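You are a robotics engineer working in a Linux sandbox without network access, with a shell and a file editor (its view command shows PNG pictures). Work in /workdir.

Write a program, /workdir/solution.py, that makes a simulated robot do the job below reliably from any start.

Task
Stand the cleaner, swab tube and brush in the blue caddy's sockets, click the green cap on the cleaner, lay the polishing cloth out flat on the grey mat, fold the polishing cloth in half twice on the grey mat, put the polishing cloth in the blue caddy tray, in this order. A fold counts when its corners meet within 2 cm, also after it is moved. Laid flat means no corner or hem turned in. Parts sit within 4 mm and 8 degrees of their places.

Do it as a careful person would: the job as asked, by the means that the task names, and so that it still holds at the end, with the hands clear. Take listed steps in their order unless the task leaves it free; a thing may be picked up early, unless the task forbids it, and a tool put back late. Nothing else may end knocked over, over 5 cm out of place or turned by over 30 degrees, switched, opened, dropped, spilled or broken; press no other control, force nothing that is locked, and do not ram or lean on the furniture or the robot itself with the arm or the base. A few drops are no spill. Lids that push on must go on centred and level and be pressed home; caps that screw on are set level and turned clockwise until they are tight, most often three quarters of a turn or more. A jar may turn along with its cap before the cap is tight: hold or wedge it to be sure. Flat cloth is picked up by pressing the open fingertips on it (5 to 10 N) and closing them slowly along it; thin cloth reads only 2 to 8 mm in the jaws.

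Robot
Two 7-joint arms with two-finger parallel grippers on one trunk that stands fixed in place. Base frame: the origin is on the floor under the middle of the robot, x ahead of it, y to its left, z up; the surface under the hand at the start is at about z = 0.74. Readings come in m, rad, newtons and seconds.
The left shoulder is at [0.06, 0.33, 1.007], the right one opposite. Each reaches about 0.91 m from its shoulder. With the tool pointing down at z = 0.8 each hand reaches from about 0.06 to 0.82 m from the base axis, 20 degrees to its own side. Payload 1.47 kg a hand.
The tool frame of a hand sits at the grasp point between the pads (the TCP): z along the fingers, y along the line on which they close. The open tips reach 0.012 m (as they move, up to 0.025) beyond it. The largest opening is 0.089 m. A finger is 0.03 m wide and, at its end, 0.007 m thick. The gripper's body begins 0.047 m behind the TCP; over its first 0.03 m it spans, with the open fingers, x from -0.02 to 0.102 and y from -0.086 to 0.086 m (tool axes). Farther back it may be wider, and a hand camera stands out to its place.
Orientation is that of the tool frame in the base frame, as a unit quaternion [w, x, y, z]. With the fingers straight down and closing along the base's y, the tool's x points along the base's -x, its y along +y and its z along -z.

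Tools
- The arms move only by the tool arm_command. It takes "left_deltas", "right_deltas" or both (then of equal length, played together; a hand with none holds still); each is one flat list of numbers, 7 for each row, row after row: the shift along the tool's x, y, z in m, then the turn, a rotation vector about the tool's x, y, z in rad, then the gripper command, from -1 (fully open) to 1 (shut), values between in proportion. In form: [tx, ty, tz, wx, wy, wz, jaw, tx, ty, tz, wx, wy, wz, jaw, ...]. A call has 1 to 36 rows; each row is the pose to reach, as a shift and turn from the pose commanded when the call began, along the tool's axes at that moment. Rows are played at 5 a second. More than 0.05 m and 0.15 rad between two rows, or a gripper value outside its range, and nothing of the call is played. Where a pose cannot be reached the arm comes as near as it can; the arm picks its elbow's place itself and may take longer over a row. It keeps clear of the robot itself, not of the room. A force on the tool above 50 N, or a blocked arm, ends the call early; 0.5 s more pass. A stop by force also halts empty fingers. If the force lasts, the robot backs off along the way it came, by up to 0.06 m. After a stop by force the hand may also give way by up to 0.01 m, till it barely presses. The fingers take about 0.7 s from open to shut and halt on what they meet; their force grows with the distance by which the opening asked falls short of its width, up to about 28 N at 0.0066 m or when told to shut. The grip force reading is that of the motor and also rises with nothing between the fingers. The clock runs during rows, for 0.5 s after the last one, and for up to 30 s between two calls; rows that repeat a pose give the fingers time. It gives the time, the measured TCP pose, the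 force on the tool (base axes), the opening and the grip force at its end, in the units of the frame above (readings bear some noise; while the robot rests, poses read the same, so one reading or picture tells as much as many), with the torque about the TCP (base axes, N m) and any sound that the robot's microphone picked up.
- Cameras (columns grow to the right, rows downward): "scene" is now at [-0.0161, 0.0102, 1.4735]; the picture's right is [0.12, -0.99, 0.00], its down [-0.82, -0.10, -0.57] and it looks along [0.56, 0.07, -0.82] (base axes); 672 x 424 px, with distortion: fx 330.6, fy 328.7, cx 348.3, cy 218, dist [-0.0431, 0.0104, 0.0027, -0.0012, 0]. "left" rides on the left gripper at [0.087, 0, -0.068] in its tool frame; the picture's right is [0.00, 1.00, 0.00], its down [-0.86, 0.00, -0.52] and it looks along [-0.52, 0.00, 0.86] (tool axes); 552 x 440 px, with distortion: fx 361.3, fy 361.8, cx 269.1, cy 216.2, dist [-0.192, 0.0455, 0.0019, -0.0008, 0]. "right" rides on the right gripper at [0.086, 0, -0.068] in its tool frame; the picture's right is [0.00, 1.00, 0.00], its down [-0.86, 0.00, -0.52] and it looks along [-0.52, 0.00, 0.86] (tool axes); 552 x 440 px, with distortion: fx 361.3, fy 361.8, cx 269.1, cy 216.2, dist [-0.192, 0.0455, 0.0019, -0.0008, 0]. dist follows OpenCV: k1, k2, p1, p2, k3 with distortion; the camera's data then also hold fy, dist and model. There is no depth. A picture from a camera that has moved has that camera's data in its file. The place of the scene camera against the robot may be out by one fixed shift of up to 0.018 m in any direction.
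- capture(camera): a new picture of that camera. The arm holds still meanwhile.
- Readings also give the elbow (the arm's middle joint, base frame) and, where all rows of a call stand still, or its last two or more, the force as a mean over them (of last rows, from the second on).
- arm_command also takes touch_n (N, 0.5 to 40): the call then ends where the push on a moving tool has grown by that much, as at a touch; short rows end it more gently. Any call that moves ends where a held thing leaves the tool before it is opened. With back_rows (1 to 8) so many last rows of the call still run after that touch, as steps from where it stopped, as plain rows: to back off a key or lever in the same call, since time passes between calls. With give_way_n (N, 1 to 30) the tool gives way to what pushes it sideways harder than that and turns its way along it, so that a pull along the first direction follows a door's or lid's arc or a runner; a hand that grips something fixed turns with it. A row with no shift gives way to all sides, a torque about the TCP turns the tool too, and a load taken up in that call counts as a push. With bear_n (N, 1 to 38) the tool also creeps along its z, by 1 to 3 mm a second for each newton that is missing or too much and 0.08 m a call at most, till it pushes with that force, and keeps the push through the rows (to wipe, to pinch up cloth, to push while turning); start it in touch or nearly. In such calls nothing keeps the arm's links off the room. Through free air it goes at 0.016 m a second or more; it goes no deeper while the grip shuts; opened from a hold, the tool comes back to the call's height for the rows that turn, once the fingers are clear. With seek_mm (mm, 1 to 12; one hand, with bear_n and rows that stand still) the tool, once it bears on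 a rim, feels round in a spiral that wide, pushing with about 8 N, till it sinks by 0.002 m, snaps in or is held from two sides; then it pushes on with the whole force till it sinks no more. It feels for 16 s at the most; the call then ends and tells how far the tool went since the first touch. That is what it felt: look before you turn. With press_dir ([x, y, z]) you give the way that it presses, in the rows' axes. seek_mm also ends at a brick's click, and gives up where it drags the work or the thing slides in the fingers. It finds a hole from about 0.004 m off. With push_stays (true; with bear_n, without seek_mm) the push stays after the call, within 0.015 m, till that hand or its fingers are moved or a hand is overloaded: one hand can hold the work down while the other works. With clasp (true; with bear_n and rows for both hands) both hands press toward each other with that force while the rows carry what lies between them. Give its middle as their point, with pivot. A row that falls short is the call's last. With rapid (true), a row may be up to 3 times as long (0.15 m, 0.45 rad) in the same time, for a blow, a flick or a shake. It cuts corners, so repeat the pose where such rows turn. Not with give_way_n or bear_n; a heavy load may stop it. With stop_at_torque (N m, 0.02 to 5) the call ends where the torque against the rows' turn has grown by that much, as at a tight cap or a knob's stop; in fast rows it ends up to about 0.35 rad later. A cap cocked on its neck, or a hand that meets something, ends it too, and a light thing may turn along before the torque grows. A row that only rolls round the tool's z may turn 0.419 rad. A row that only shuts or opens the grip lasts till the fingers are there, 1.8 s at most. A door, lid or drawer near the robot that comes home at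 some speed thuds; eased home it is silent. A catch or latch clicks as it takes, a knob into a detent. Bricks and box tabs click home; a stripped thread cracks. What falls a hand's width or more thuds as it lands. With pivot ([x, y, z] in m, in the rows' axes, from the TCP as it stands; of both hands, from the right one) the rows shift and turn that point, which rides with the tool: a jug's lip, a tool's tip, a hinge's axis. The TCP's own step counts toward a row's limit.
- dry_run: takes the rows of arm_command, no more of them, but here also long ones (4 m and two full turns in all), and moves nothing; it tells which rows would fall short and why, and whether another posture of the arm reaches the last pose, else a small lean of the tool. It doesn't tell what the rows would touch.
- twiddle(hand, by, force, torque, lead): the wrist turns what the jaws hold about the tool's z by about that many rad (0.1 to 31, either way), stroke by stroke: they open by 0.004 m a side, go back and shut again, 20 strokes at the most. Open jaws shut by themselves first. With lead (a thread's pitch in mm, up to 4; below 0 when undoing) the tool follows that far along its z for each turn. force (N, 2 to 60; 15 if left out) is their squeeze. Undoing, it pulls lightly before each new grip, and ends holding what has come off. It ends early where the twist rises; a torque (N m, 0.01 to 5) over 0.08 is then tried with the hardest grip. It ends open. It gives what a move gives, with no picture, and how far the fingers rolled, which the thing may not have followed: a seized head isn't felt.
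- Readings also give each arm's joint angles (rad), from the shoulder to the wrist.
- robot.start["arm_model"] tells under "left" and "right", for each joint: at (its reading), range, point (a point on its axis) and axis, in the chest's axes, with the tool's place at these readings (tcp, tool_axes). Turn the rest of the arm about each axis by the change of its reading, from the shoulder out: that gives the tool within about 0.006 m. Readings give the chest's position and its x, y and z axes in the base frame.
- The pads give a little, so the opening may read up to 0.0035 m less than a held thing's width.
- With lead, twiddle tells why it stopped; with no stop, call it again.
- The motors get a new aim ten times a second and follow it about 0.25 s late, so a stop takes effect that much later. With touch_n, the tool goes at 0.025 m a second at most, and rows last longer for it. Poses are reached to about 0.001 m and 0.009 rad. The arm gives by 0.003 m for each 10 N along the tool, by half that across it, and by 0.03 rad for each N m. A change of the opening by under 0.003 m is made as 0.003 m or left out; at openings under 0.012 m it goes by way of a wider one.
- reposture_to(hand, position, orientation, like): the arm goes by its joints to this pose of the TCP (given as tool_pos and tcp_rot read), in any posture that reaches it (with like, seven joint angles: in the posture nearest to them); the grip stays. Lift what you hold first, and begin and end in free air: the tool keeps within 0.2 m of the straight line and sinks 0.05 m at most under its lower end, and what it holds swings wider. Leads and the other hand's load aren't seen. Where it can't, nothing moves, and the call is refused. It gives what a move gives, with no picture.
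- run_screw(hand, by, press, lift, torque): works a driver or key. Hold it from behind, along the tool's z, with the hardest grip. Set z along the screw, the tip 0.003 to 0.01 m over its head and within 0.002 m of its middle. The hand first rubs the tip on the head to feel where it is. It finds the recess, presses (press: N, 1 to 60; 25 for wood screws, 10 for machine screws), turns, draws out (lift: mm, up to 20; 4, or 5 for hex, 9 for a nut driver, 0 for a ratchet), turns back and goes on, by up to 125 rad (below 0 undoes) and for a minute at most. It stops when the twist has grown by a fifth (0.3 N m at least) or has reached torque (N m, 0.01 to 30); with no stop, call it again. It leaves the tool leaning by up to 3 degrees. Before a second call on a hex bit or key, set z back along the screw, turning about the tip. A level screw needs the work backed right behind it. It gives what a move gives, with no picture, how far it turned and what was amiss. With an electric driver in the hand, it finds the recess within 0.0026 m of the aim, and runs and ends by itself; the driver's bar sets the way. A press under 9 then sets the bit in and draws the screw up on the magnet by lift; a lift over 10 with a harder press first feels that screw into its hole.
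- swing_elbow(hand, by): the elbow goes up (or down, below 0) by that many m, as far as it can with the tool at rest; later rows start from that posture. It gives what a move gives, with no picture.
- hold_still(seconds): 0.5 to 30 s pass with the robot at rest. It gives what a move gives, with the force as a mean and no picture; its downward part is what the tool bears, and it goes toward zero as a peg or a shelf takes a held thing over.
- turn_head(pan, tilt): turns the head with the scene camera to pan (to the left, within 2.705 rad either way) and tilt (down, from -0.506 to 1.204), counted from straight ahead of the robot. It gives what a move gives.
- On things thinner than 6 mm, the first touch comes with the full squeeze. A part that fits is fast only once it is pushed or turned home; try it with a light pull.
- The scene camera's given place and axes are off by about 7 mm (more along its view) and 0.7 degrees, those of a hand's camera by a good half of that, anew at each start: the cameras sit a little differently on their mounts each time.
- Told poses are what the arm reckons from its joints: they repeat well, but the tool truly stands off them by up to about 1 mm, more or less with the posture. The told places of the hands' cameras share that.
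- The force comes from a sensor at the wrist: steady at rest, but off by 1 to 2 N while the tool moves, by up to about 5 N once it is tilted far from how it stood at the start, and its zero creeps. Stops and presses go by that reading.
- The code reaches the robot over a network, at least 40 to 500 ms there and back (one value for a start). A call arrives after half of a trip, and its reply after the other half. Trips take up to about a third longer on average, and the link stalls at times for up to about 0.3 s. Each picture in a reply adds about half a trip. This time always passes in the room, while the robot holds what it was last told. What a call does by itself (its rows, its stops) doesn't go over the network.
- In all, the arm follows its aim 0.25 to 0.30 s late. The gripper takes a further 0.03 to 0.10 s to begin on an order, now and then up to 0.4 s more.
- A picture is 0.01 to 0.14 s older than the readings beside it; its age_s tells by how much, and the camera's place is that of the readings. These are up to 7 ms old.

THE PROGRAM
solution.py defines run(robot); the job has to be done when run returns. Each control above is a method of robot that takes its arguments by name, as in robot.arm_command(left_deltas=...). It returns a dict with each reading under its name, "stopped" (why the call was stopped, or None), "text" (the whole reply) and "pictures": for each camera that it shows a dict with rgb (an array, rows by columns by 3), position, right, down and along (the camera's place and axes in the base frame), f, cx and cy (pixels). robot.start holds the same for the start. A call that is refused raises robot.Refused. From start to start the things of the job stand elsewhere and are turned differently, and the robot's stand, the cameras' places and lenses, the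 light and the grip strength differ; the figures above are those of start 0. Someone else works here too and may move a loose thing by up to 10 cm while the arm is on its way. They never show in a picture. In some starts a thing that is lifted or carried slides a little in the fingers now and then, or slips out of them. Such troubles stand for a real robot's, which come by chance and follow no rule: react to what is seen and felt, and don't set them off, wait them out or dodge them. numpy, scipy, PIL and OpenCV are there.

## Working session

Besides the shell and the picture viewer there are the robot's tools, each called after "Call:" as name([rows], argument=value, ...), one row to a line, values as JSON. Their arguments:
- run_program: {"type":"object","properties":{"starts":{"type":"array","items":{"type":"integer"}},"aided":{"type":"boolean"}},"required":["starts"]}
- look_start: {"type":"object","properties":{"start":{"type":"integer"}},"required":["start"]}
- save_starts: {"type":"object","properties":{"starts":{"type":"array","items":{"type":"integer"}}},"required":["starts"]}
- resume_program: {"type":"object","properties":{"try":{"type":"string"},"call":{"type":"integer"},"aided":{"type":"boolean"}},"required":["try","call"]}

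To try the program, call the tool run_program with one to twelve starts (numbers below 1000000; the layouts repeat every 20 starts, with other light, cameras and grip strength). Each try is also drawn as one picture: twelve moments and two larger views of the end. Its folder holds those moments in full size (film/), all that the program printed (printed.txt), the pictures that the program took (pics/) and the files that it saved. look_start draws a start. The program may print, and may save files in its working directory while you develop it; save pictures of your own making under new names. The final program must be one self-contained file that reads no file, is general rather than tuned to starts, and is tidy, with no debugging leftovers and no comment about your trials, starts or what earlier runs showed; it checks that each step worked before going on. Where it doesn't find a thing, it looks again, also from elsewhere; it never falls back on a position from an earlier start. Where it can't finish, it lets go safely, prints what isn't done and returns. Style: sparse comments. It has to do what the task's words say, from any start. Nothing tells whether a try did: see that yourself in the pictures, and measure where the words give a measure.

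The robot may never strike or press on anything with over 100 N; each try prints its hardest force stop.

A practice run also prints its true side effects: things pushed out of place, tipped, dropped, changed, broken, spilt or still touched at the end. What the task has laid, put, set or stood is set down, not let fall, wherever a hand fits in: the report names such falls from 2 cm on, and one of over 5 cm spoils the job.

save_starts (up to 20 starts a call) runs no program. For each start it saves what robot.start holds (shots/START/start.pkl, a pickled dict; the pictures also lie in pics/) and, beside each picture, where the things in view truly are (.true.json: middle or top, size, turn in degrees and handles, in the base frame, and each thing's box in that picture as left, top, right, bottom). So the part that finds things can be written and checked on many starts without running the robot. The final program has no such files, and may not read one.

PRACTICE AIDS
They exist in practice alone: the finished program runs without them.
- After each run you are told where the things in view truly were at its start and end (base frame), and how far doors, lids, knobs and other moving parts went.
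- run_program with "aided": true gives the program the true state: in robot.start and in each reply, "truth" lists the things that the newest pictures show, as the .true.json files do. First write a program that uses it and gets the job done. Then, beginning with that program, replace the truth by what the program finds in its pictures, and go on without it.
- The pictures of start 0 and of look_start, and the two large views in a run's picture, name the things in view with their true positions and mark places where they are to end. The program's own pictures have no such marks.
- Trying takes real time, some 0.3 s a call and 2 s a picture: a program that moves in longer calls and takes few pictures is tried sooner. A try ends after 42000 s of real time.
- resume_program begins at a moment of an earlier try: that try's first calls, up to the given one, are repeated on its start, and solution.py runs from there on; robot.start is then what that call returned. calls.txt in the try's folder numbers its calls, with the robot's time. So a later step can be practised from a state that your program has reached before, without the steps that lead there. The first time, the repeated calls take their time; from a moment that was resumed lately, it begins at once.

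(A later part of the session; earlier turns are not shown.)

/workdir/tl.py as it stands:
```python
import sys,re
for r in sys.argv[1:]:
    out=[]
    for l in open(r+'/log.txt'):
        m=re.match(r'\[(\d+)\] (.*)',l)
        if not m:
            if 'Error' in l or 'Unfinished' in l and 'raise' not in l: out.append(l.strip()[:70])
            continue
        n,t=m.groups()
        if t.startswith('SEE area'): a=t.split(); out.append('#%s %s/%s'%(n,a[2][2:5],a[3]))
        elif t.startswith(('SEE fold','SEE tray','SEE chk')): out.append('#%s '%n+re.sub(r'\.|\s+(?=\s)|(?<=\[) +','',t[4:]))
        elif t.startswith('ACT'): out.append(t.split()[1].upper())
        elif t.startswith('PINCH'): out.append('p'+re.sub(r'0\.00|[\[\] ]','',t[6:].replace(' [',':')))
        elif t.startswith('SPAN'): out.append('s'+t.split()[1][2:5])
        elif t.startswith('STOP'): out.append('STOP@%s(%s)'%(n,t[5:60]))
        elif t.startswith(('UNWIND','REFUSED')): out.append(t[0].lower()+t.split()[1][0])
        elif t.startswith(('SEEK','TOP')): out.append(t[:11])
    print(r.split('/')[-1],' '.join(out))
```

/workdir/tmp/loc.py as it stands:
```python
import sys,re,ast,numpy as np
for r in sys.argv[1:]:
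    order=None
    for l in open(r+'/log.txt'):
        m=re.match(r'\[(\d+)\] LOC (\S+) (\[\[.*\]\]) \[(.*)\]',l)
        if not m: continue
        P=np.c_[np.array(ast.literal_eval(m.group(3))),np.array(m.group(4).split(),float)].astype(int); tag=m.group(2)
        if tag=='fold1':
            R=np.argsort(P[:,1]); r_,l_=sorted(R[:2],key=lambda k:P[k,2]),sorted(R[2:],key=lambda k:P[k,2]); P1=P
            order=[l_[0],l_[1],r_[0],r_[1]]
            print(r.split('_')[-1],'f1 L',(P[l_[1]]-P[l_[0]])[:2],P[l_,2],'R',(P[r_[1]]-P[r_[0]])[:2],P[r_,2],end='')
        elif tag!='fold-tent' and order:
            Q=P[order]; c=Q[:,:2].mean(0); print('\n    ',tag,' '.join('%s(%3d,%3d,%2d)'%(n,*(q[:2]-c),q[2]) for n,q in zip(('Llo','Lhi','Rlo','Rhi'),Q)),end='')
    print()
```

Call:
run_program(starts=[112,113,114,115,116,117,118,119,120,121,126,127], aided=true)

```text
start 112: the program ran to its end; ended at 952 s after 305 calls; force stops 0; side effects: none; picture: runs/034_start112/film.png
truly, at the start (base frame, m): screen cleaner middle [0.412, -0.252, 0.791], turned -108.0 degrees; swab tube middle [0.41, -0.394, 0.779], turned -85.0 degrees; dust brush middle [0.439, -0.466, 0.79], turned -92.0 degrees; cleaner cap middle [0.419, -0.32, 0.754], turned -71.0 degrees; polishing cloth middle [0.569, 0.145, 0.756], its own corners [[0.523, 0.128, 0.741], [0.561, 0.062, 0.753], [0.688, 0.193, 0.741], [0.523, 0.198, 0.741]], 28% lying open; grey mat top [0.57, -0.06, 0.74], turned -90.0 degrees; blue caddy tray top [0.575, -0.365, 0.744], turned -90.0 degrees; cleaning caddy middle [0.603, -0.365, 0.756], turned -90.0 degrees; dead battery middle [0.466, 0.338, 0.742], turned -90.0 degrees; bench supply middle [0.596, -0.63, 0.81], turned -90.0 degrees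; red test lead middle [0.43, -0.666, 0.743]; black test lead middle [0.325, -0.666, 0.743]
truly, at the end (base frame, m): screen cleaner middle [0.703, -0.297, 0.795], turned 172.0 degrees; swab tube middle [0.703, -0.367, 0.783], turned -79.0 degrees; dust brush middle [0.704, -0.429, 0.794], turned -94.0 degrees; cleaner cap middle [0.703, -0.297, 0.837], turned -73.0 degrees; polishing cloth middle [0.648, -0.018, 0.749], its own corners [[0.671, 0.145, 0.763], [0.677, 0.13, 0.755], [0.579, -0.117, 0.746], [0.561, -0.11, 0.752]], 34% lying open; grey mat top [0.57, -0.06, 0.74], turned -90.0 degrees; blue caddy tray top [0.576, -0.364, 0.744], turned -90.0 degrees; dead battery middle [0.466, 0.338, 0.742], turned -90.0 degrees; smartphone cover middle [0.485, 0.42, 0.744], turned -90.0 degrees; bench supply middle [0.596, -0.63, 0.81], turned -90.0 degrees; red test lead middle [0.43, -0.666, 0.743]; black test lead middle [0.325, -0.666, 0.743]; cleaning caddy middle [0.604, -0.364, 0.756], turned -90.0 degrees; coil plate middle [0.605, 0.42, 0.743], turned -90.0 degrees; connector bracket middle [0.675, 0.42, 0.742], turned -90.0 degrees
Stopped, because the cloth is not laid flat. Not done: lay the cloth flat, fold it twice and put it in the tray.

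start 113: the program ran to its end; ended at 1127 s after 375 calls; force stops 0; side effects: none; picture: runs/034_start113/film.png
truly, at the start (base frame, m): screen cleaner middle [0.357, -0.076, 0.791], turned -83.0 degrees; swab tube middle [0.359, -0.183, 0.779], turned -101.0 degrees; dust brush middle [0.357, -0.244, 0.79], turned -53.0 degrees; cleaner cap middle [0.387, -0.132, 0.754], turned -86.0 degrees; polishing cloth middle [0.512, 0.389, 0.757], its own corners [[0.47, 0.344, 0.741], [0.539, 0.306, 0.756], [0.599, 0.487, 0.741], [0.444, 0.404, 0.755]], 30% lying open; grey mat top [0.52, 0.14, 0.74], turned -90.0 degrees; blue caddy tray top [0.525, -0.165, 0.744], turned -90.0 degrees; cleaning caddy middle [0.553, -0.165, 0.756], turned -90.0 degrees; bench supply middle [0.545, -0.43, 0.81], turned -90.0 degrees; dead battery middle [0.417, 0.538, 0.742], turned -90.0 degrees
truly, at the end (base frame, m): screen cleaner middle [0.653, -0.098, 0.795], turned 162.0 degrees; swab tube middle [0.653, -0.167, 0.783], turned 75.0 degrees; dust brush middle [0.654, -0.23, 0.794], turned -56.0 degrees; cleaner cap middle [0.653, -0.098, 0.837], turned -85.0 degrees; polishing cloth middle [0.573, 0.181, 0.748], its own corners [[0.421, 0.187, 0.749], [0.655, 0.251, 0.748], [0.49, 0.205, 0.748], [0.623, 0.076, 0.743]], 47% lying open; grey mat top [0.52, 0.14, 0.74], turned -90.0 degrees; blue caddy tray top [0.525, -0.165, 0.744], turned -90.0 degrees; dead battery middle [0.417, 0.538, 0.742], turned -90.0 degrees; smartphone cover middle [0.435, 0.62, 0.744], turned -90.0 degrees; bench supply middle [0.545, -0.43, 0.81], turned -90.0 degrees; cleaning caddy middle [0.553, -0.165, 0.756], turned -90.0 degrees; coil plate middle [0.555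, 0.62, 0.743], turned -90.0 degrees; red test lead middle [0.38, -0.467, 0.743]; black test lead middle [0.275, -0.466, 0.743]; connector bracket middle [0.625, 0.62, 0.742], turned -90.0 degrees
Stopped, because the cloth is not laid flat. Not done: lay the cloth flat, fold it twice and put it in the tray.

start 114: the program ran to its end; ended at 569 s after 220 calls; force stops 0; side effects: none; picture: runs/034_start114/film.png
truly, at the start (base frame, m): screen cleaner middle [0.404, -0.188, 0.791], turned 57.0 degrees; swab tube middle [0.403, -0.3, 0.779], turned 142.0 degrees; dust brush middle [0.419, -0.243, 0.79], turned -64.0 degrees; cleaner cap middle [0.38, -0.392, 0.754], turned -8.0 degrees; polishing cloth middle [0.618, 0.264, 0.757], its own corners [[0.553, 0.256, 0.741], [0.587, 0.181, 0.747], [0.701, 0.295, 0.741], [0.577, 0.323, 0.741]], 25% lying open; grey mat top [0.57, 0.04, 0.74], turned -90.0 degrees; blue caddy tray top [0.575, -0.265, 0.744], turned -90.0 degrees; dead battery middle [0.466, 0.438, 0.742], turned -90.0 degrees; cleaning caddy middle [0.603, -0.265, 0.756], turned -90.0 degrees; bench supply middle [0.596, -0.53, 0.81], turned -90.0 degrees
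truly, at the end (base frame, m): screen cleaner middle [0.703, -0.197, 0.795], turned -44.0 degrees; swab tube middle [0.704, -0.267, 0.783], turned 133.0 degrees; dust brush middle [0.703, -0.329, 0.794], turned -64.0 degrees; cleaner cap middle [0.703, -0.197, 0.837], turned -1.0 degrees; polishing cloth middle [0.57, -0.26, 0.748], its own corners [[0.503, -0.185, 0.745], [0.501, -0.188, 0.749], [0.497, -0.195, 0.754], [0.5, -0.192, 0.745]], 26% lying open; grey mat top [0.57, 0.04, 0.74], turned -90.0 degrees; blue caddy tray top [0.575, -0.264, 0.744], turned -90.0 degrees; dead battery middle [0.466, 0.438, 0.742], turned -90.0 degrees; smartphone cover middle [0.485, 0.52, 0.744], turned -90.0 degrees; bench supply middle [0.596, -0.53, 0.81], turned -90.0 degrees; black test lead middle [0.325, -0.566, 0.743]; red test lead middle [0.43, -0.566, 0.743]; cleaning caddy middle [0.603, -0.264, 0.756], turned -90.0 degrees; coil plate middle [0.605, 0.52, 0.743], turned -90.0 degrees; connector bracket middle [0.675, 0.52, 0.742], turned -90.0 degrees

start 115: the program ran to its end; ended at 531 s after 208 calls; force stops 0; side effects: none; picture: runs/034_start115/film.png
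truly, at the start (base frame, m): screen cleaner middle [0.279, -0.139, 0.791], turned 65.0 degrees; swab tube middle [0.313, -0.321, 0.779], turned 31.0 degrees; dust brush middle [0.317, -0.41, 0.79], turned -94.0 degrees; cleaner cap middle [0.31, -0.244, 0.754], turned -110.0 degrees; polishing cloth middle [0.517, 0.23, 0.758], its own corners [[0.455, 0.215, 0.741], [0.514, 0.146, 0.741], [0.584, 0.293, 0.741], [0.453, 0.269, 0.744]], 26% lying open; grey mat top [0.47, -0.01, 0.74], turned -90.0 degrees; blue caddy tray top [0.475, -0.315, 0.744], turned -90.0 degrees; cleaning caddy middle [0.503, -0.315, 0.756], turned -90.0 degrees; dead battery middle [0.366, 0.388, 0.742], turned -90.0 degrees; bench supply middle [0.496, -0.58, 0.81], turned -90.0 degrees
truly, at the end (base frame, m): screen cleaner middle [0.603, -0.248, 0.795], turned 64.0 degrees; swab tube middle [0.603, -0.318, 0.783], turned 54.0 degrees; dust brush middle [0.603, -0.38, 0.794], turned -93.0 degrees; cleaner cap middle [0.603, -0.248, 0.837], turned -144.0 degrees; polishing cloth middle [0.468, -0.315, 0.748], its own corners [[0.398, -0.242, 0.749], [0.398, -0.246, 0.746], [0.399, -0.25, 0.755], [0.4, -0.242, 0.75]], 26% lying open; grey mat top [0.47, -0.01, 0.74], turned -90.0 degrees; blue caddy tray top [0.475, -0.314, 0.744], turned -90.0 degrees; dead battery middle [0.366, 0.388, 0.742], turned -90.0 degrees; smartphone cover middle [0.385, 0.47, 0.744], turned -90.0 degrees; bench supply middle [0.496, -0.58, 0.81], turned -90.0 degrees; cleaning caddy middle [0.503, -0.314, 0.756], turned -90.0 degrees; coil plate middle [0.505, 0.47, 0.743], turned -90.0 degrees; connector bracket middle [0.575, 0.47, 0.742], turned -90.0 degrees; red test lead middle [0.33, -0.616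, 0.743]; black test lead middle [0.225, -0.616, 0.743]; bench meter middle [0.5, -0.75, 0.79], turned -90.0 degrees

start 116: the program ran to its end; ended at 599 s after 223 calls; force stops 0; side effects: none; picture: runs/034_start116/film.png
truly, at the start (base frame, m): screen cleaner middle [0.325, -0.229, 0.791], turned -148.0 degrees; swab tube middle [0.385, -0.298, 0.779], turned -95.0 degrees; dust brush middle [0.368, -0.363, 0.79], turned -102.0 degrees; cleaner cap middle [0.32, -0.323, 0.754], turned -164.0 degrees; polishing cloth middle [0.554, 0.275, 0.757], its own corners [[0.495, 0.247, 0.741], [0.53, 0.18, 0.749], [0.641, 0.332, 0.741], [0.504, 0.343, 0.765]], 32% lying open; grey mat top [0.52, 0.04, 0.74], turned -90.0 degrees; blue caddy tray top [0.525, -0.265, 0.744], turned -90.0 degrees; cleaning caddy middle [0.553, -0.265, 0.756], turned -90.0 degrees; bench supply middle [0.546, -0.53, 0.81], turned -90.0 degrees; dead battery middle [0.416, 0.438, 0.742], turned -90.0 degrees
truly, at the end (base frame, m): screen cleaner middle [0.653, -0.198, 0.795], turned -145.0 degrees; swab tube middle [0.653, -0.267, 0.783], turned 124.0 degrees; dust brush middle [0.653, -0.33, 0.794], turned -151.0 degrees; cleaner cap middle [0.653, -0.198, 0.838], turned -136.0 degrees; polishing cloth middle [0.521, -0.264, 0.748], its own corners [[0.454, -0.194, 0.747], [0.451, -0.19, 0.748], [0.452, -0.193, 0.751], [0.455, -0.198, 0.745]], 25% lying open; grey mat top [0.52, 0.04, 0.74], turned -90.0 degrees; blue caddy tray top [0.525, -0.264, 0.744], turned -90.0 degrees; dead battery middle [0.416, 0.438, 0.742], turned -90.0 degrees; smartphone cover middle [0.435, 0.52, 0.744], turned -90.0 degrees; bench supply middle [0.546, -0.53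, 0.81], turned -90.0 degrees; cleaning caddy middle [0.553, -0.264, 0.756], turned -90.0 degrees; coil plate middle [0.555, 0.52, 0.743], turned -90.0 degrees; red test lead middle [0.38, -0.566, 0.743]; black test lead middle [0.275, -0.566, 0.743]; connector bracket middle [0.625, 0.52, 0.742], turned -90.0 degrees; new battery middle [0.426, 0.775, 0.754], turned -90.0 degrees

start 117: the program ran to its end; ended at 978 s after 317 calls; force stops 0; side effects: none; picture: runs/034_start117/film.png
truly, at the start (base frame, m): screen cleaner middle [0.342, -0.255, 0.791], turned -141.0 degrees; swab tube middle [0.389, -0.398, 0.779], turned 104.0 degrees; dust brush middle [0.336, -0.435, 0.79], turned -92.0 degrees; cleaner cap middle [0.344, -0.329, 0.754], turned -74.0 degrees; polishing cloth middle [0.574, 0.15, 0.758], its own corners [[0.52, 0.123, 0.741], [0.585, 0.059, 0.752], [0.663, 0.223, 0.741], [0.529, 0.188, 0.743]], 26% lying open; grey mat top [0.52, -0.06, 0.74], turned -90.0 degrees; blue caddy tray top [0.525, -0.365, 0.744], turned -90.0 degrees; dead battery middle [0.416, 0.338, 0.742], turned -90.0 degrees; cleaning caddy middle [0.553, -0.365, 0.756], turned -90.0 degrees; smartphone cover middle [0.435, 0.42, 0.744], turned -90.0 degrees
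truly, at the end (base frame, m): screen cleaner middle [0.653, -0.298, 0.795], turned -79.0 degrees; swab tube middle [0.653, -0.367, 0.783], turned 122.0 degrees; dust brush middle [0.653, -0.43, 0.794], turned -93.0 degrees; cleaner cap middle [0.653, -0.298, 0.838], turned -126.0 degrees; polishing cloth middle [0.565, -0.04, 0.747], its own corners [[0.603, 0.032, 0.748], [0.411, 0.052, 0.742], [0.539, -0.211, 0.741], [0.64, -0.145, 0.765]], 54% lying open; grey mat top [0.52, -0.06, 0.74], turned -90.0 degrees; blue caddy tray top [0.525, -0.364, 0.744], turned -90.0 degrees; dead battery middle [0.416, 0.338, 0.742], turned -90.0 degrees; smartphone cover middle [0.435, 0.42, 0.744], turned -90.0 degrees; bench supply middle [0.546, -0.63, 0.81], turned -90.0 degrees; cleaning caddy middle [0.553, -0.364, 0.756], turned -90.0 degrees; coil plate middle [0.555, 0.42, 0.743], turned -90.0 degrees; red test lead middle [0.38, -0.666, 0.743]; black test lead middle [0.275, -0.666, 0.743]; connector bracket middle [0.625, 0.42, 0.742], turned -90.0 degrees; new battery middle [0.426, 0.675, 0.754], turned -90.0 degrees
Stopped, because the cloth is not laid flat. Not done: lay the cloth flat, fold it twice and put it in the tray.

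start 118: the program ran to its end; ended at 583 s after 203 calls; force stops 0; side effects: none; picture: runs/034_start118/film.png
truly, at the start (base frame, m): screen cleaner middle [0.438, -0.236, 0.791], turned 112.0 degrees; swab tube middle [0.461, -0.131, 0.779], turned 27.0 degrees; dust brush middle [0.444, -0.293, 0.79], turned -79.0 degrees; cleaner cap middle [0.457, -0.349, 0.754], turned -131.0 degrees; polishing cloth middle [0.703, 0.346, 0.756], its own corners [[0.658, 0.314, 0.741], [0.714, 0.262, 0.747], [0.808, 0.425, 0.741], [0.655, 0.374, 0.741]], 27% lying open; grey mat top [0.62, 0.09, 0.74], turned -90.0 degrees; blue caddy tray top [0.625, -0.215, 0.744], turned -90.0 degrees; cleaning caddy middle [0.653, -0.215, 0.756], turned -90.0 degrees; bench supply middle [0.646, -0.48, 0.81], turned -90.0 degrees; dead battery middle [0.516, 0.488, 0.742], turned -90.0 degrees; red test lead middle [0.48, -0.516, 0.743]; black test lead middle [0.375, -0.516, 0.743]; smartphone cover middle [0.535, 0.57, 0.744], turned -90.0 degrees
truly, at the end (base frame, m): screen cleaner middle [0.75, -0.148, 0.795], turned 12.0 degrees; swab tube middle [0.752, -0.218, 0.783], turned 25.0 degrees; dust brush middle [0.752, -0.28, 0.794], turned 94.0 degrees; cleaner cap middle [0.75, -0.148, 0.837], turned -133.0 degrees; polishing cloth middle [0.615, -0.213, 0.748], its own corners [[0.545, -0.14, 0.747], [0.548, -0.14, 0.749], [0.54, -0.17, 0.751], [0.544, -0.145, 0.745]], 27% lying open; grey mat top [0.62, 0.09, 0.74], turned -90.0 degrees; blue caddy tray top [0.623, -0.217, 0.744], turned -89.0 degrees; dead battery middle [0.516, 0.488, 0.742], turned -90.0 degrees; smartphone cover middle [0.535, 0.57, 0.744], turned -90.0 degrees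; black test lead middle [0.375, -0.516, 0.743]; red test lead middle [0.48, -0.516, 0.743]; bench supply middle [0.646, -0.48, 0.81], turned -90.0 degrees; cleaning caddy middle [0.651, -0.216, 0.756], turned -89.0 degrees; coil plate middle [0.655, 0.57, 0.743], turned -90.0 degrees
Stopped, because the cloth is not laid flat. Not done: lay the cloth flat, fold it twice and put it in the tray.

start 119: the program ran to its end; ended at 515 s after 206 calls; force stops 0; side effects: none; picture: runs/034_start119/film.png
truly, at the start (base frame, m): screen cleaner middle [0.417, -0.118, 0.791], turned 22.0 degrees; swab tube middle [0.368, 0.069, 0.779], turned -60.0 degrees; dust brush middle [0.444, -0.301, 0.79], turned -62.0 degrees; cleaner cap middle [0.359, -0.153, 0.754], turned -97.0 degrees; polishing cloth middle [0.552, 0.302, 0.756], its own corners [[0.516, 0.27, 0.741], [0.572, 0.221, 0.753], [0.653, 0.388, 0.741], [0.495, 0.334, 0.741]], 25% lying open; grey mat top [0.57, 0.09, 0.74], turned -90.0 degrees; blue caddy tray top [0.575, -0.215, 0.744], turned -90.0 degrees; dead battery middle [0.466, 0.488, 0.742], turned -90.0 degrees; cleaning caddy middle [0.603, -0.215, 0.756], turned -90.0 degrees; smartphone cover middle [0.485, 0.57, 0.744], turned -90.0 degrees; coil plate middle [0.605, 0.57, 0.743], turned -90.0 degrees; bench supply middle [0.596, -0.48, 0.81], turned -90.0 degrees; connector bracket middle [0.675, 0.57, 0.742], turned -90.0 degrees
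truly, at the end (base frame, m): screen cleaner middle [0.703, -0.149, 0.795], turned 9.0 degrees; swab tube middle [0.703, -0.218, 0.783], turned -76.0 degrees; dust brush middle [0.703, -0.281, 0.794], turned -64.0 degrees; cleaner cap middle [0.703, -0.149, 0.837], turned -128.0 degrees; polishing cloth middle [0.57, -0.216, 0.748], its own corners [[0.502, -0.143, 0.746], [0.502, -0.143, 0.748], [0.495, -0.154, 0.751], [0.499, -0.151, 0.745]], 27% lying open; grey mat top [0.57, 0.09, 0.74], turned -90.0 degrees; blue caddy tray top [0.575, -0.214, 0.744], turned -90.0 degrees; dead battery middle [0.466, 0.488, 0.742], turned -90.0 degrees; smartphone cover middle [0.485, 0.57, 0.744], turned -90.0 degrees; bench supply middle [0.596, -0.48, 0.81], turned -90.0 degrees; black test lead middle [0.325, -0.516, 0.743]; red test lead middle [0.43, -0.516, 0.743]; cleaning caddy middle [0.603, -0.215, 0.756], turned -90.0 degrees; coil plate middle [0.605, 0.57, 0.743], turned -90.0 degrees; connector bracket middle [0.675, 0.57, 0.742], turned -90.0 degrees

start 120: the program ran to its end; ended at 1022 s after 352 calls; force stops 0; side effects: none; picture: runs/034_start120/film.png
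truly, at the start (base frame, m): screen cleaner middle [0.37, -0.151, 0.791], turned -142.0 degrees; swab tube middle [0.369, -0.209, 0.779], turned -95.0 degrees; dust brush middle [0.379, -0.258, 0.79], turned -109.0 degrees; cleaner cap middle [0.378, -0.349, 0.754], turned -97.0 degrees; polishing cloth middle [0.536, 0.263, 0.756], its own corners [[0.495, 0.224, 0.741], [0.555, 0.179, 0.755], [0.592, 0.328, 0.743], [0.468, 0.287, 0.741]], 27% lying open; grey mat top [0.52, 0.04, 0.74], turned -90.0 degrees; blue caddy tray top [0.525, -0.265, 0.744], turned -90.0 degrees; cleaning caddy middle [0.553, -0.265, 0.756], turned -90.0 degrees; bench supply middle [0.546, -0.53, 0.81], turned -90.0 degrees
truly, at the end (base frame, m): screen cleaner middle [0.653, -0.199, 0.795], turned 129.0 degrees; swab tube middle [0.653, -0.268, 0.783], turned 79.0 degrees; dust brush middle [0.653, -0.33, 0.794], turned -131.0 degrees; cleaner cap middle [0.653, -0.199, 0.837], turned -105.0 degrees; polishing cloth middle [0.599, 0.058, 0.75], its own corners [[0.547, -0.099, 0.761], [0.631, -0.012, 0.741], [0.643, 0.21, 0.743], [0.49, 0.026, 0.747]], 35% lying open; grey mat top [0.52, 0.04, 0.74], turned -90.0 degrees; blue caddy tray top [0.525, -0.265, 0.744], turned -90.0 degrees; dead battery middle [0.416, 0.438, 0.742], turned -90.0 degrees; smartphone cover middle [0.435, 0.52, 0.744], turned -90.0 degrees; bench supply middle [0.546, -0.53, 0.81], turned -90.0 degrees; cleaning caddy middle [0.553, -0.265, 0.756], turned -90.0 degrees; coil plate middle [0.555, 0.52, 0.743], turned -90.0 degrees; red test lead middle [0.38, -0.566, 0.743]; black test lead middle [0.275, -0.566, 0.743]; connector bracket middle [0.625, 0.52, 0.742], turned -90.0 degrees; new battery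 middle [0.426, 0.775, 0.754], turned -90.0 degrees
Stopped, because the cloth is not laid flat. Not done: lay the cloth flat, fold it twice and put it in the tray.

start 121: the program ran to its end; ended at 885 s after 297 calls; force stops 0; side effects: none; picture: runs/034_start121/film.png
truly, at the start (base frame, m): screen cleaner middle [0.389, -0.086, 0.791], turned -120.0 degrees; swab tube middle [0.371, -0.373, 0.779], turned -76.0 degrees; dust brush middle [0.379, -0.426, 0.79], turned -94.0 degrees; cleaner cap middle [0.375, -0.236, 0.754], turned -48.0 degrees; polishing cloth middle [0.466, 0.209, 0.756], its own corners [[0.438, 0.166, 0.741], [0.502, 0.13, 0.755], [0.538, 0.319, 0.741], [0.4, 0.211, 0.743]], 27% lying open; grey mat top [0.52, -0.01, 0.74], turned -90.0 degrees; blue caddy tray top [0.525, -0.315, 0.744], turned -90.0 degrees; cleaning caddy middle [0.553, -0.315, 0.756], turned -90.0 degrees
truly, at the end (base frame, m): screen cleaner middle [0.65, -0.249, 0.795], turned -124.0 degrees; swab tube middle [0.65, -0.317, 0.783], turned 94.0 degrees; dust brush middle [0.651, -0.38, 0.794], turned -99.0 degrees; cleaner cap middle [0.65, -0.249, 0.837], turned 176.0 degrees; polishing cloth middle [0.514, -0.314, 0.748], its own corners [[0.442, -0.244, 0.747], [0.442, -0.247, 0.745], [0.439, -0.249, 0.749], [0.443, -0.244, 0.748]], 26% lying open; grey mat top [0.52, -0.01, 0.74], turned -90.0 degrees; blue caddy tray top [0.522, -0.315, 0.744], turned -90.0 degrees; dead battery middle [0.416, 0.388, 0.742], turned -90.0 degrees; smartphone cover middle [0.435, 0.47, 0.744], turned -90.0 degrees; bench supply middle [0.546, -0.58, 0.81], turned -90.0 degrees; cleaning caddy middle [0.55, -0.315, 0.756], turned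 -90.0 degrees; coil plate middle [0.555, 0.47, 0.743], turned -90.0 degrees; red test lead middle [0.38, -0.616, 0.743]; black test lead middle [0.275, -0.616, 0.743]; connector bracket middle [0.625, 0.47, 0.742], turned -90.0 degrees; new battery middle [0.426, 0.725, 0.754], turned -90.0 degrees

start 126: the program ran to its end; ended at 802 s after 276 calls; force stops 0; side effects: none; picture: runs/034_start126/film.png
truly, at the start (base frame, m): screen cleaner middle [0.353, -0.292, 0.791], turned -147.0 degrees; swab tube middle [0.329, -0.114, 0.779], turned 2.0 degrees; dust brush middle [0.339, -0.352, 0.79], turned -95.0 degrees; cleaner cap middle [0.351, -0.198, 0.754], turned 52.0 degrees; polishing cloth middle [0.564, 0.255, 0.757], its own corners [[0.529, 0.235, 0.741], [0.561, 0.177, 0.751], [0.685, 0.326, 0.741], [0.515, 0.292, 0.747]], 24% lying open; grey mat top [0.52, 0.04, 0.74], turned -90.0 degrees; blue caddy tray top [0.525, -0.265, 0.744], turned -90.0 degrees; cleaning caddy middle [0.553, -0.265, 0.756], turned -90.0 degrees; bench supply middle [0.546, -0.53, 0.81], turned -90.0 degrees; dead battery middle [0.416, 0.438, 0.742], turned -90.0 degrees; smartphone cover middle [0.435, 0.52, 0.744], turned -90.0 degrees; red test lead middle [0.38, -0.566, 0.743]
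truly, at the end (base frame, m): screen cleaner middle [0.655, -0.2, 0.795], turned 147.0 degrees; swab tube middle [0.655, -0.269, 0.783], turned -41.0 degrees; dust brush middle [0.655, -0.332, 0.794], turned -96.0 degrees; cleaner cap middle [0.655, -0.2, 0.837], turned 51.0 degrees; polishing cloth middle [0.522, -0.26, 0.748], its own corners [[0.452, -0.193, 0.745], [0.454, -0.192, 0.753], [0.456, -0.185, 0.748], [0.454, -0.188, 0.745]], 26% lying open; grey mat top [0.52, 0.04, 0.74], turned -90.0 degrees; blue caddy tray top [0.527, -0.265, 0.744], turned -90.0 degrees; dead battery middle [0.416, 0.438, 0.742], turned -90.0 degrees; smartphone cover middle [0.435, 0.52, 0.744], turned -90.0 degrees; bench supply middle [0.546, -0.53, 0.81], turned -90.0 degrees; cleaning caddy middle [0.555, -0.265, 0.756], turned -90.0 degrees; coil plate middle [0.555, 0.52, 0.743], turned -90.0 degrees; red test lead middle [0.38, -0.566, 0.743]; black test lead middle [0.275, -0.566, 0.743]; connector bracket middle [0.625, 0.52, 0.742], turned -90.0 degrees; new battery middle [0.426, 0.775, 0.754], turned -90.0 degrees

start 127: the program ran to its end; ended at 526 s after 208 calls; force stops 0; side effects: none; picture: runs/034_start127/film.png
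truly, at the start (base frame, m): screen cleaner middle [0.435, -0.113, 0.791], turned -132.0 degrees; swab tube middle [0.382, -0.188, 0.779], turned -85.0 degrees; dust brush middle [0.441, -0.308, 0.79], turned -93.0 degrees; cleaner cap middle [0.435, -0.177, 0.754], turned -52.0 degrees; polishing cloth middle [0.584, 0.313, 0.757], its own corners [[0.542, 0.283, 0.741], [0.589, 0.221, 0.754], [0.686, 0.385, 0.741], [0.533, 0.351, 0.749]], 26% lying open; grey mat top [0.57, 0.09, 0.74], turned -90.0 degrees; blue caddy tray top [0.575, -0.215, 0.744], turned -90.0 degrees; cleaning caddy middle [0.603, -0.215, 0.756], turned -90.0 degrees; bench supply middle [0.596, -0.48, 0.81], turned -90.0 degrees; red test lead middle [0.43, -0.516, 0.743]; black test lead middle [0.325, -0.516, 0.743]
truly, at the end (base frame, m): screen cleaner middle [0.7, -0.14, 0.795], turned 141.0 degrees; swab tube middle [0.699, -0.209, 0.783], turned -160.0 degrees; dust brush middle [0.698, -0.273, 0.794], turned -99.0 degrees; cleaner cap middle [0.7, -0.14, 0.837], turned -48.0 degrees; polishing cloth middle [0.566, -0.205, 0.748], its own corners [[0.501, -0.131, 0.749], [0.5, -0.135, 0.747], [0.496, -0.139, 0.753], [0.497, -0.132, 0.753]], 26% lying open; grey mat top [0.57, 0.09, 0.74], turned -90.0 degrees; blue caddy tray top [0.571, -0.205, 0.744], turned -91.0 degrees; dead battery middle [0.466, 0.488, 0.742], turned -90.0 degrees; smartphone cover middle [0.485, 0.57, 0.744], turned -90.0 degrees; bench supply middle [0.596, -0.48, 0.81], turned -90.0 degrees; black test lead middle [0.325, -0.516, 0.743]; red test lead middle [0.43, -0.516, 0.743]; cleaning caddy middle [0.599, -0.205, 0.756], turned -91.0 degrees; coil plate middle [0.605, 0.57, 0.743], turned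 -90.0 degrees; connector bracket middle [0.675, 0.57, 0.742], turned -90.0 degrees
```

```bash
cd /workdir; python tl.py runs/034_* | sed 's/SEEK [-0-9. \[]*/S /g' | cut -c1-1000; python tmp/loc.py runs/034_* | grep -v fold2p
```

```text
034_start112 S #110 023/0.28 OPEN ul p0:24 p1:24 s228 #131 043/0.52 OPEN p0:24 p0:28 s264 ur #152 046/0.53 HEM p0:28,32 s188 #162 061/0.71 HEM p0:24,24 s258 #172 071/0.82 WIPE #178 079/0.92 WIPE #184 084/0.97 SHIFT #189 084/0.98 p0:24,24 s245 #201 fold1 G8 149x301 a438 c7 p0:41 #208 fold-tent G7 169x270 a378 c6 phem:48 pmid:41 pend:36 #221 fold2 G45 144x155 a211 c18 #228 fold2p G45 144x155 a212 c18 REDO p0:32 p0:24 s209 ur #247 034/0.41 OPEN p0:36 p1:36 s224 #268 032/0.37 OPEN p0:24 p0:32 s245 #285 042/0.48 OPEN p0:2 p0:28 s285 #304 028/0.34
034_start113 ul #113 025/0.3 OPEN p0:23 p0:0.0101 s242 #130 075/0.86 WIPE #136 077/0.88 WIPE #144 070/0.82 HEM p0:23,27 s248 ur #156 074/0.85 WIPE #162 072/0.84 WIPE #168 072/0.82 HEM p0:23,23 s255 #178 074/0.84 WIPE #184 086/0.97 ul p0:23,23 s247 #198 fold1 G4 150x301 a441 c2 p0:43 #205 fold-tent G4 168x263 a377 c3 phem:43 pmid:0.0125 #214 fold2 G212 155x218 a324 c2 REDO #216 032/0.37 OPEN p0:23 p0:35 s217 #233 039/0.46 OPEN p0:2 p0:2 s260 ur #252 077/0.88 WIPE ul #260 082/0.94 WIPE #266 083/0.95 HEM p0:27,27 s255 #276 074/0.84 WIPE #284 083/0.95 SMOOTH #293 086/0.99 p0:27,23 s244 #305 fold1 G18 150x300 a442 c13 p0:43 #312 fold-tent G18 173x270 a381 c12 phem:43 pmid:0.0109 #321 fold2 G197 157x196 a282 c24 REDO p0:31 p0:12 s254 #338 041/0.48 OPEN p0:23 p0:27 s231 #355 038/0.44 OPEN p0:31 p0:27 s254 ur #374 039/0.47
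034_start114 ul ur #114 021/0.25 OPEN p0:41 p0:24 s230 #131 045/0.53 OPEN p0:24 p0:27 s236 #148 071/0.83 WIPE ur #156 085/0.98 SMOOTH #165 086/1.0 SHIFT #170 087/0.98 p0:24,24 s244 #182 fold1 G6 149x297 a439 c4 p0:41 #189 fold-tent G6 172x270 a379 c4 phem:36 pmid:41 pend:36 #202 fold2 G13 152x155 a228 c13 #209 fold2p G12 153x154 a228 c10 pscoop:48 pin:48 #219 tray G15 151x153 a225 c13
034_start115 #109 022/0.26 OPEN p0:28 p0:24 s233 #126 067/0.78 WIPE #132 074/0.85 WIPE #140 076/0.87 HEM p0:24,24 s257 #150 073/0.85 WIPE ur #158 087/0.98 p0:24,24 s251 #170 fold1 G7 151x299 a442 c5 p0:52 #177 fold-tent G7 168x270 a386 c4 phem:44 pmid:4 pend:4 #190 fold2 G13 150x155 a227 c11 #197 fold2p G14 150x155 a226 c10 pscoop:4 pin:48 #207 tray G10 150x152 a225 c4
034_start116 ul S TOP 0.00120 #116 027/0.32 OPEN p0:29 p0:77 s248 #133 048/0.57 HEM p0:2,2 s231 #143 067/0.77 WIPE #151 081/0.93 WIPE #157 083/0.95 SMOOTH ur #168 086/1.0 SHIFT #173 087/1.0 p0:24,24 s245 #185 fold1 G13 151x299 a443 c5 p0:4 #192 fold-tent G13 175x268 a379 c5 phem:35 pmid:4 pend:35 #205 fold2 G20 153x154 a226 c5 #212 fold2p G20 152x153 a226 c4 pscoop:44 pin:48 #222 tray G9 152x152 a226 c3
034_start117 S S TOP 0.00100 #117 023/0.26 OPEN ul p0:23 p1:23 s253 #138 051/0.59 HEM p0:23,23 s259 #148 073/0.83 WIPE #154 079/0.9 WIPE #162 086/0.98 SHIFT ur #169 087/0.97 p0:23,23 s245 #181 fold1 G5 151x303 a445 c4 p0:44 #188 fold-tent G5 172x267 a379 c3 phem:48 pmid:57 pend:53 #201 fold2 G41 153x168 a248 c9 #208 fold2p G40 154x167 a248 c12 REDO p0:23 p0:92 s197 #225 027/0.32 OPEN p0:4 p0:23 s261 ur #244 052/0.6 HEM p0:23,23 s256 #254 071/0.81 WIPE #260 088/0.99 p0:23,23 s246 #272 fold1 G10 152x302 a447 c3 p0:57 #279 fold-tent G10 172x277 a394 c4 phem:36 pmid:4 pend:4 #292 fold2 G22 157x158 a234 c23 #299 fold2p G22 156x158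 a234 c24 REDO p0:23 p0:27 s201 #316 047/0.54
034_start118 ul ur S #114 024/0.27 OPEN p0:26 p0:2 s223 #131 047/0.55 HEM p0:23,23 s217 #141 070/0.8 WIPE #147 084/0.96 p0:23,23 s250 #159 fold1 G12 150x299 a442 c5 p0:4 #166 fold-tent G12 175x275 a383 c6 phem:36 pmid:4 pend:4 #179 fold2 G14 151x156 a227 c11 #186 fold2p G14 151x154 a227 c12 pscoop:33 pin:36 #196 tray G42 159x163 a237 c41 REDO p0:0.0 #202 022/0.27 OPEN
034_start119 ul ur S #123 022/0.25 OPEN p0:27 p0:2 s233 #140 051/0.61 HEM p0:25,25 s260 #150 072/0.83 WIPE #156 086/0.98 p0:25,25 s249 #168 fold1 G8 150x298 a441 c5 p0:47 #175 fold-tent G7 174x275 a385 c5 phem:35 pmid:47 pend:45 #188 fold2 G14 154x158 a230 c16 #195 fold2p G14 153x157 a230 c16 pscoop:45 pin:47 #205 tray G14 154x156 a230 c17
034_start120 ul #111 023/0.27 OPEN p0:73 p0:2 s219 #128 040/0.47 OPEN p0:23 STOP@135(pinch False) #140 024/0.29 OPEN p0:26 p0:2 s215 #157 043/0.49 OPEN p0:23 p0:76 s219 ur #176 051/0.59 HEM ul p0:23,23 s205 #188 056/0.64 HEM p0:23,26 s207 #198 070/0.81 WIPE ur #206 082/0.93 SMOOTH #215 085/0.96 p0:23,23 s246 #227 fold1 G19 150x306 a444 c4 p0:2 #234 fold-tent G18 161x282 a395 c5 phem:0.0116 pmid:33 pend:33 ul #249 fold2 G28 158x168 a245 c27 #256 fold2p G28 159x168 a246 c27 REDO p0:17 p1:43 s261 #275 060/0.69 OPEN p0:23 p1:4 s228 #296 025/0.3 OPEN p0:4 p0:5 s269 #313 025/0.3 OPEN p0:26 p0:0.0 ur #330 030/0.36 OPEN p0:36 p0:33 s233 ul #351 029/0.35
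034_start121 S S #116 023/0.27 OPEN p0:23 p0:35 s236 #133 047/0.56 HEM p0:23,23 s253 #143 073/0.84 WIPE #149 086/0.98 ur p0:23,23 s244 #163 fold1 G8 148x303 a424 c3 REDO #165 042/0.49 OPEN p0:31 p0:27 s237 #182 040/0.47 OPEN p0:23 p0:23 s270 ur #201 052/0.61 HEM p0:23,23 s224 #211 068/0.78 WIPE #217 078/0.89 WIPE #223 085/0.98 HEM p0:23,23 s250 #233 074/0.85 WIPE ur #241 074/0.85 WIPE #247 086/0.97 p0:23,23 s248 #259 fold1 G9 150x301 a443 c3 p0:55 #266 fold-tent G9 167x271 a382 c4 phem:47 pmid:43 pend:39 #279 fold2 G10 152x153 a224 c4 #286 fold2p G11 151x152 a223 c5 pscoop:43 pin:47 #296 tray G6 152x152 a226 c9
034_start126 ur S S S #144 020/0.24 OPEN p0:24 p0:24 s255 ur #163 046/0.55 HEM p0:24,56 s153 #173 052/0.6 HEM p0:24,0.0 #179 052/0.6 HEM p0:24,24 s204 #189 064/0.74 WIPE #197 084/0.96 WIPE #203 084/0.95 SMOOTH STOP@203(press None) #208 083/0.93 HEM p0:24,24 s252 #218 074/0.84 WIPE #224 086/0.99 p0:24,24 s247 #236 fold1 G7 150x298 a445 c9 p0:4 #243 fold-tent G7 174x277 a389 c9 phem:43 pmid:43 pend:4 #256 fold2 G14 152x158 a228 c13 ul #265 fold2p G15 151x156 a227 c13 pscoop:32 pin:32 #275 tray G9 151x154 a226 c9
034_start127 ul S #112 023/0.26 OPEN p0:24 p0:2 s222 #129 049/0.58 HEM p0:24,24 s218 #139 071/0.81 WIPE #147 085/0.97 WIPE #153 087/0.99 SHIFT #158 086/0.98 p0:24,24 s247 #170 fold1 G6 150x300 a440 c6 p0:4 #177 fold-tent G6 171x270 a380 c6 phem:4 pmid:44 pend:4 #190 fold2 G12 153x155 a227 c5 #197 fold2p G11 153x154 a226 c4 pscoop:56 pin:52 #207 tray G10 152x153 a227 c8
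start112 f1 L [-4 -4] [1 2] R [-3  0] [1 8]
     fold2 Llo( -1, 13, 3) Lhi(-11,  3, 2) Rlo( -1, 11, 1) Rhi( 13,-28, 5)
start113 f1 L [-4  0] [1 3] R [-2  0] [2 4]
     fold2 Llo( -3,105, 1) Lhi( -6,105, 3) Rlo(  6,-106, 3) Rhi(  3,-104, 3)start113 f1 L [5 4] [1 1] R [5 7] [ 1 17]
     fold2 Llo(  2, 87, 1) Lhi( 13, 99, 1) Rlo( -9,-96, 1) Rhi( -6,-91,17)
start114 f1 L [-1  2] [1 3] R [-3  4] [4 8]
     fold2 Llo(  1,  2, 5) Lhi( -2, -1,11) Rlo(  2,  4, 1) Rhi( -1, -5, 1)
     tray Llo(  1,  2, 9) Lhi( -3, -5,14) Rlo(  2,  5, 5) Rhi(  0, -2, 5)
start115 f1 L [ 1 -2] [1 6] R [-2  7] [1 2]
     fold2 Llo(  3,  5, 4) Lhi( -1,  0, 8) Rlo(  0,  2, 4) Rhi( -2, -6, 2)
     tray Llo(  1,  3,10) Lhi(  0, -5,15) Rlo(  0,  3, 9) Rhi(  0, -1, 6)
start116 f1 L [ 0 -2] [1 3] R [-3  6] [ 1 12]
     fold2 Llo(  1,  8, 3) Lhi(  0,  4, 6) Rlo(  0, -1, 2) Rhi( -1,-11, 1)
     tray Llo( -2,  3, 8) Lhi( -1,  0,11) Rlo(  1,  0, 7) Rhi(  2, -4, 5)
start117 f1 L [1 3] [1 1] R [-1  4] [1 3]
     fold2 Llo( -1, 14, 1) Lhi(  3, 19, 1) Rlo(  0,-11, 2) Rhi( -1,-21, 1)
     fold2 Llo( -3,  3, 1) Lhi( -8, -3, 1) Rlo( 11,  7, 4) Rhi(  0, -6, 1)
start118 f1 L [-1  0] [1 3] R [-3 10] [1 7]
     fold2 Llo(  3,  5, 5) Lhi( -1, -2, 6) Rlo(  0,  3, 3) Rhi( -3, -6, 1)
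     tray Llo(  6, 11, 9) Lhi(-14,-25, 5) Rlo(  4, 10, 7) Rhi(  3,  4, 5)
start119 f1 L [0 0] [1 3] R [-4  7] [1 2]
     fold2 Llo(  2,  6, 3) Lhi( -2, -3, 6) Rlo(  0,  3, 2) Rhi( -1, -6, 1)
     tray Llo(  2,  4, 8) Lhi( -4, -6,11) Rlo(  2,  4, 6) Rhi(  0, -3, 5)
start120 f1 L [ -2 -14] [1 2] R [ 15 -11] [1 5]
     fold2 Llo(  0, 12, 1) Lhi(-10, -9, 2) Rlo( 10,  9, 1) Rhi(  1,-12, 1)
start121 f1 L [0 1] [1 3] R [-3  7] [1 2]start121 f1 L [-1  4] [1 3] R [-3  8] [1 1]
     fold2 Llo(  3,  1, 5) Lhi( -2,  1, 6) Rlo(  1,  2, 4) Rhi( -2, -6, 2)
     tray Llo(  1,  2, 8) Lhi( -2, -3, 9) Rlo(  0,  2, 7) Rhi(  0, -1, 5)
start126 f1 L [-3 -6] [1 4] R [ 0 -2] [1 3]
     fold2 Llo(  3,  6, 5) Lhi( -1, -3, 8) Rlo(  1,  3, 1) Rhi( -3, -6, 1)
     tray Llo(  2,  4, 8) Lhi(  0, -2,13) Rlo(  0,  1, 5) Rhi( -2, -3, 5)
start127 f1 L [1 1] [4 5] R [-4  5] [1 2]
     fold2 Llo(  0,  3, 9) Lhi( -1,  0,10) Rlo(  2,  1, 5) Rhi(  0, -6, 3)
     tray Llo( -1,  2,13) Lhi( -2, -4,13) Rlo(  2,  3, 9) Rhi(  1,  0, 7)
```

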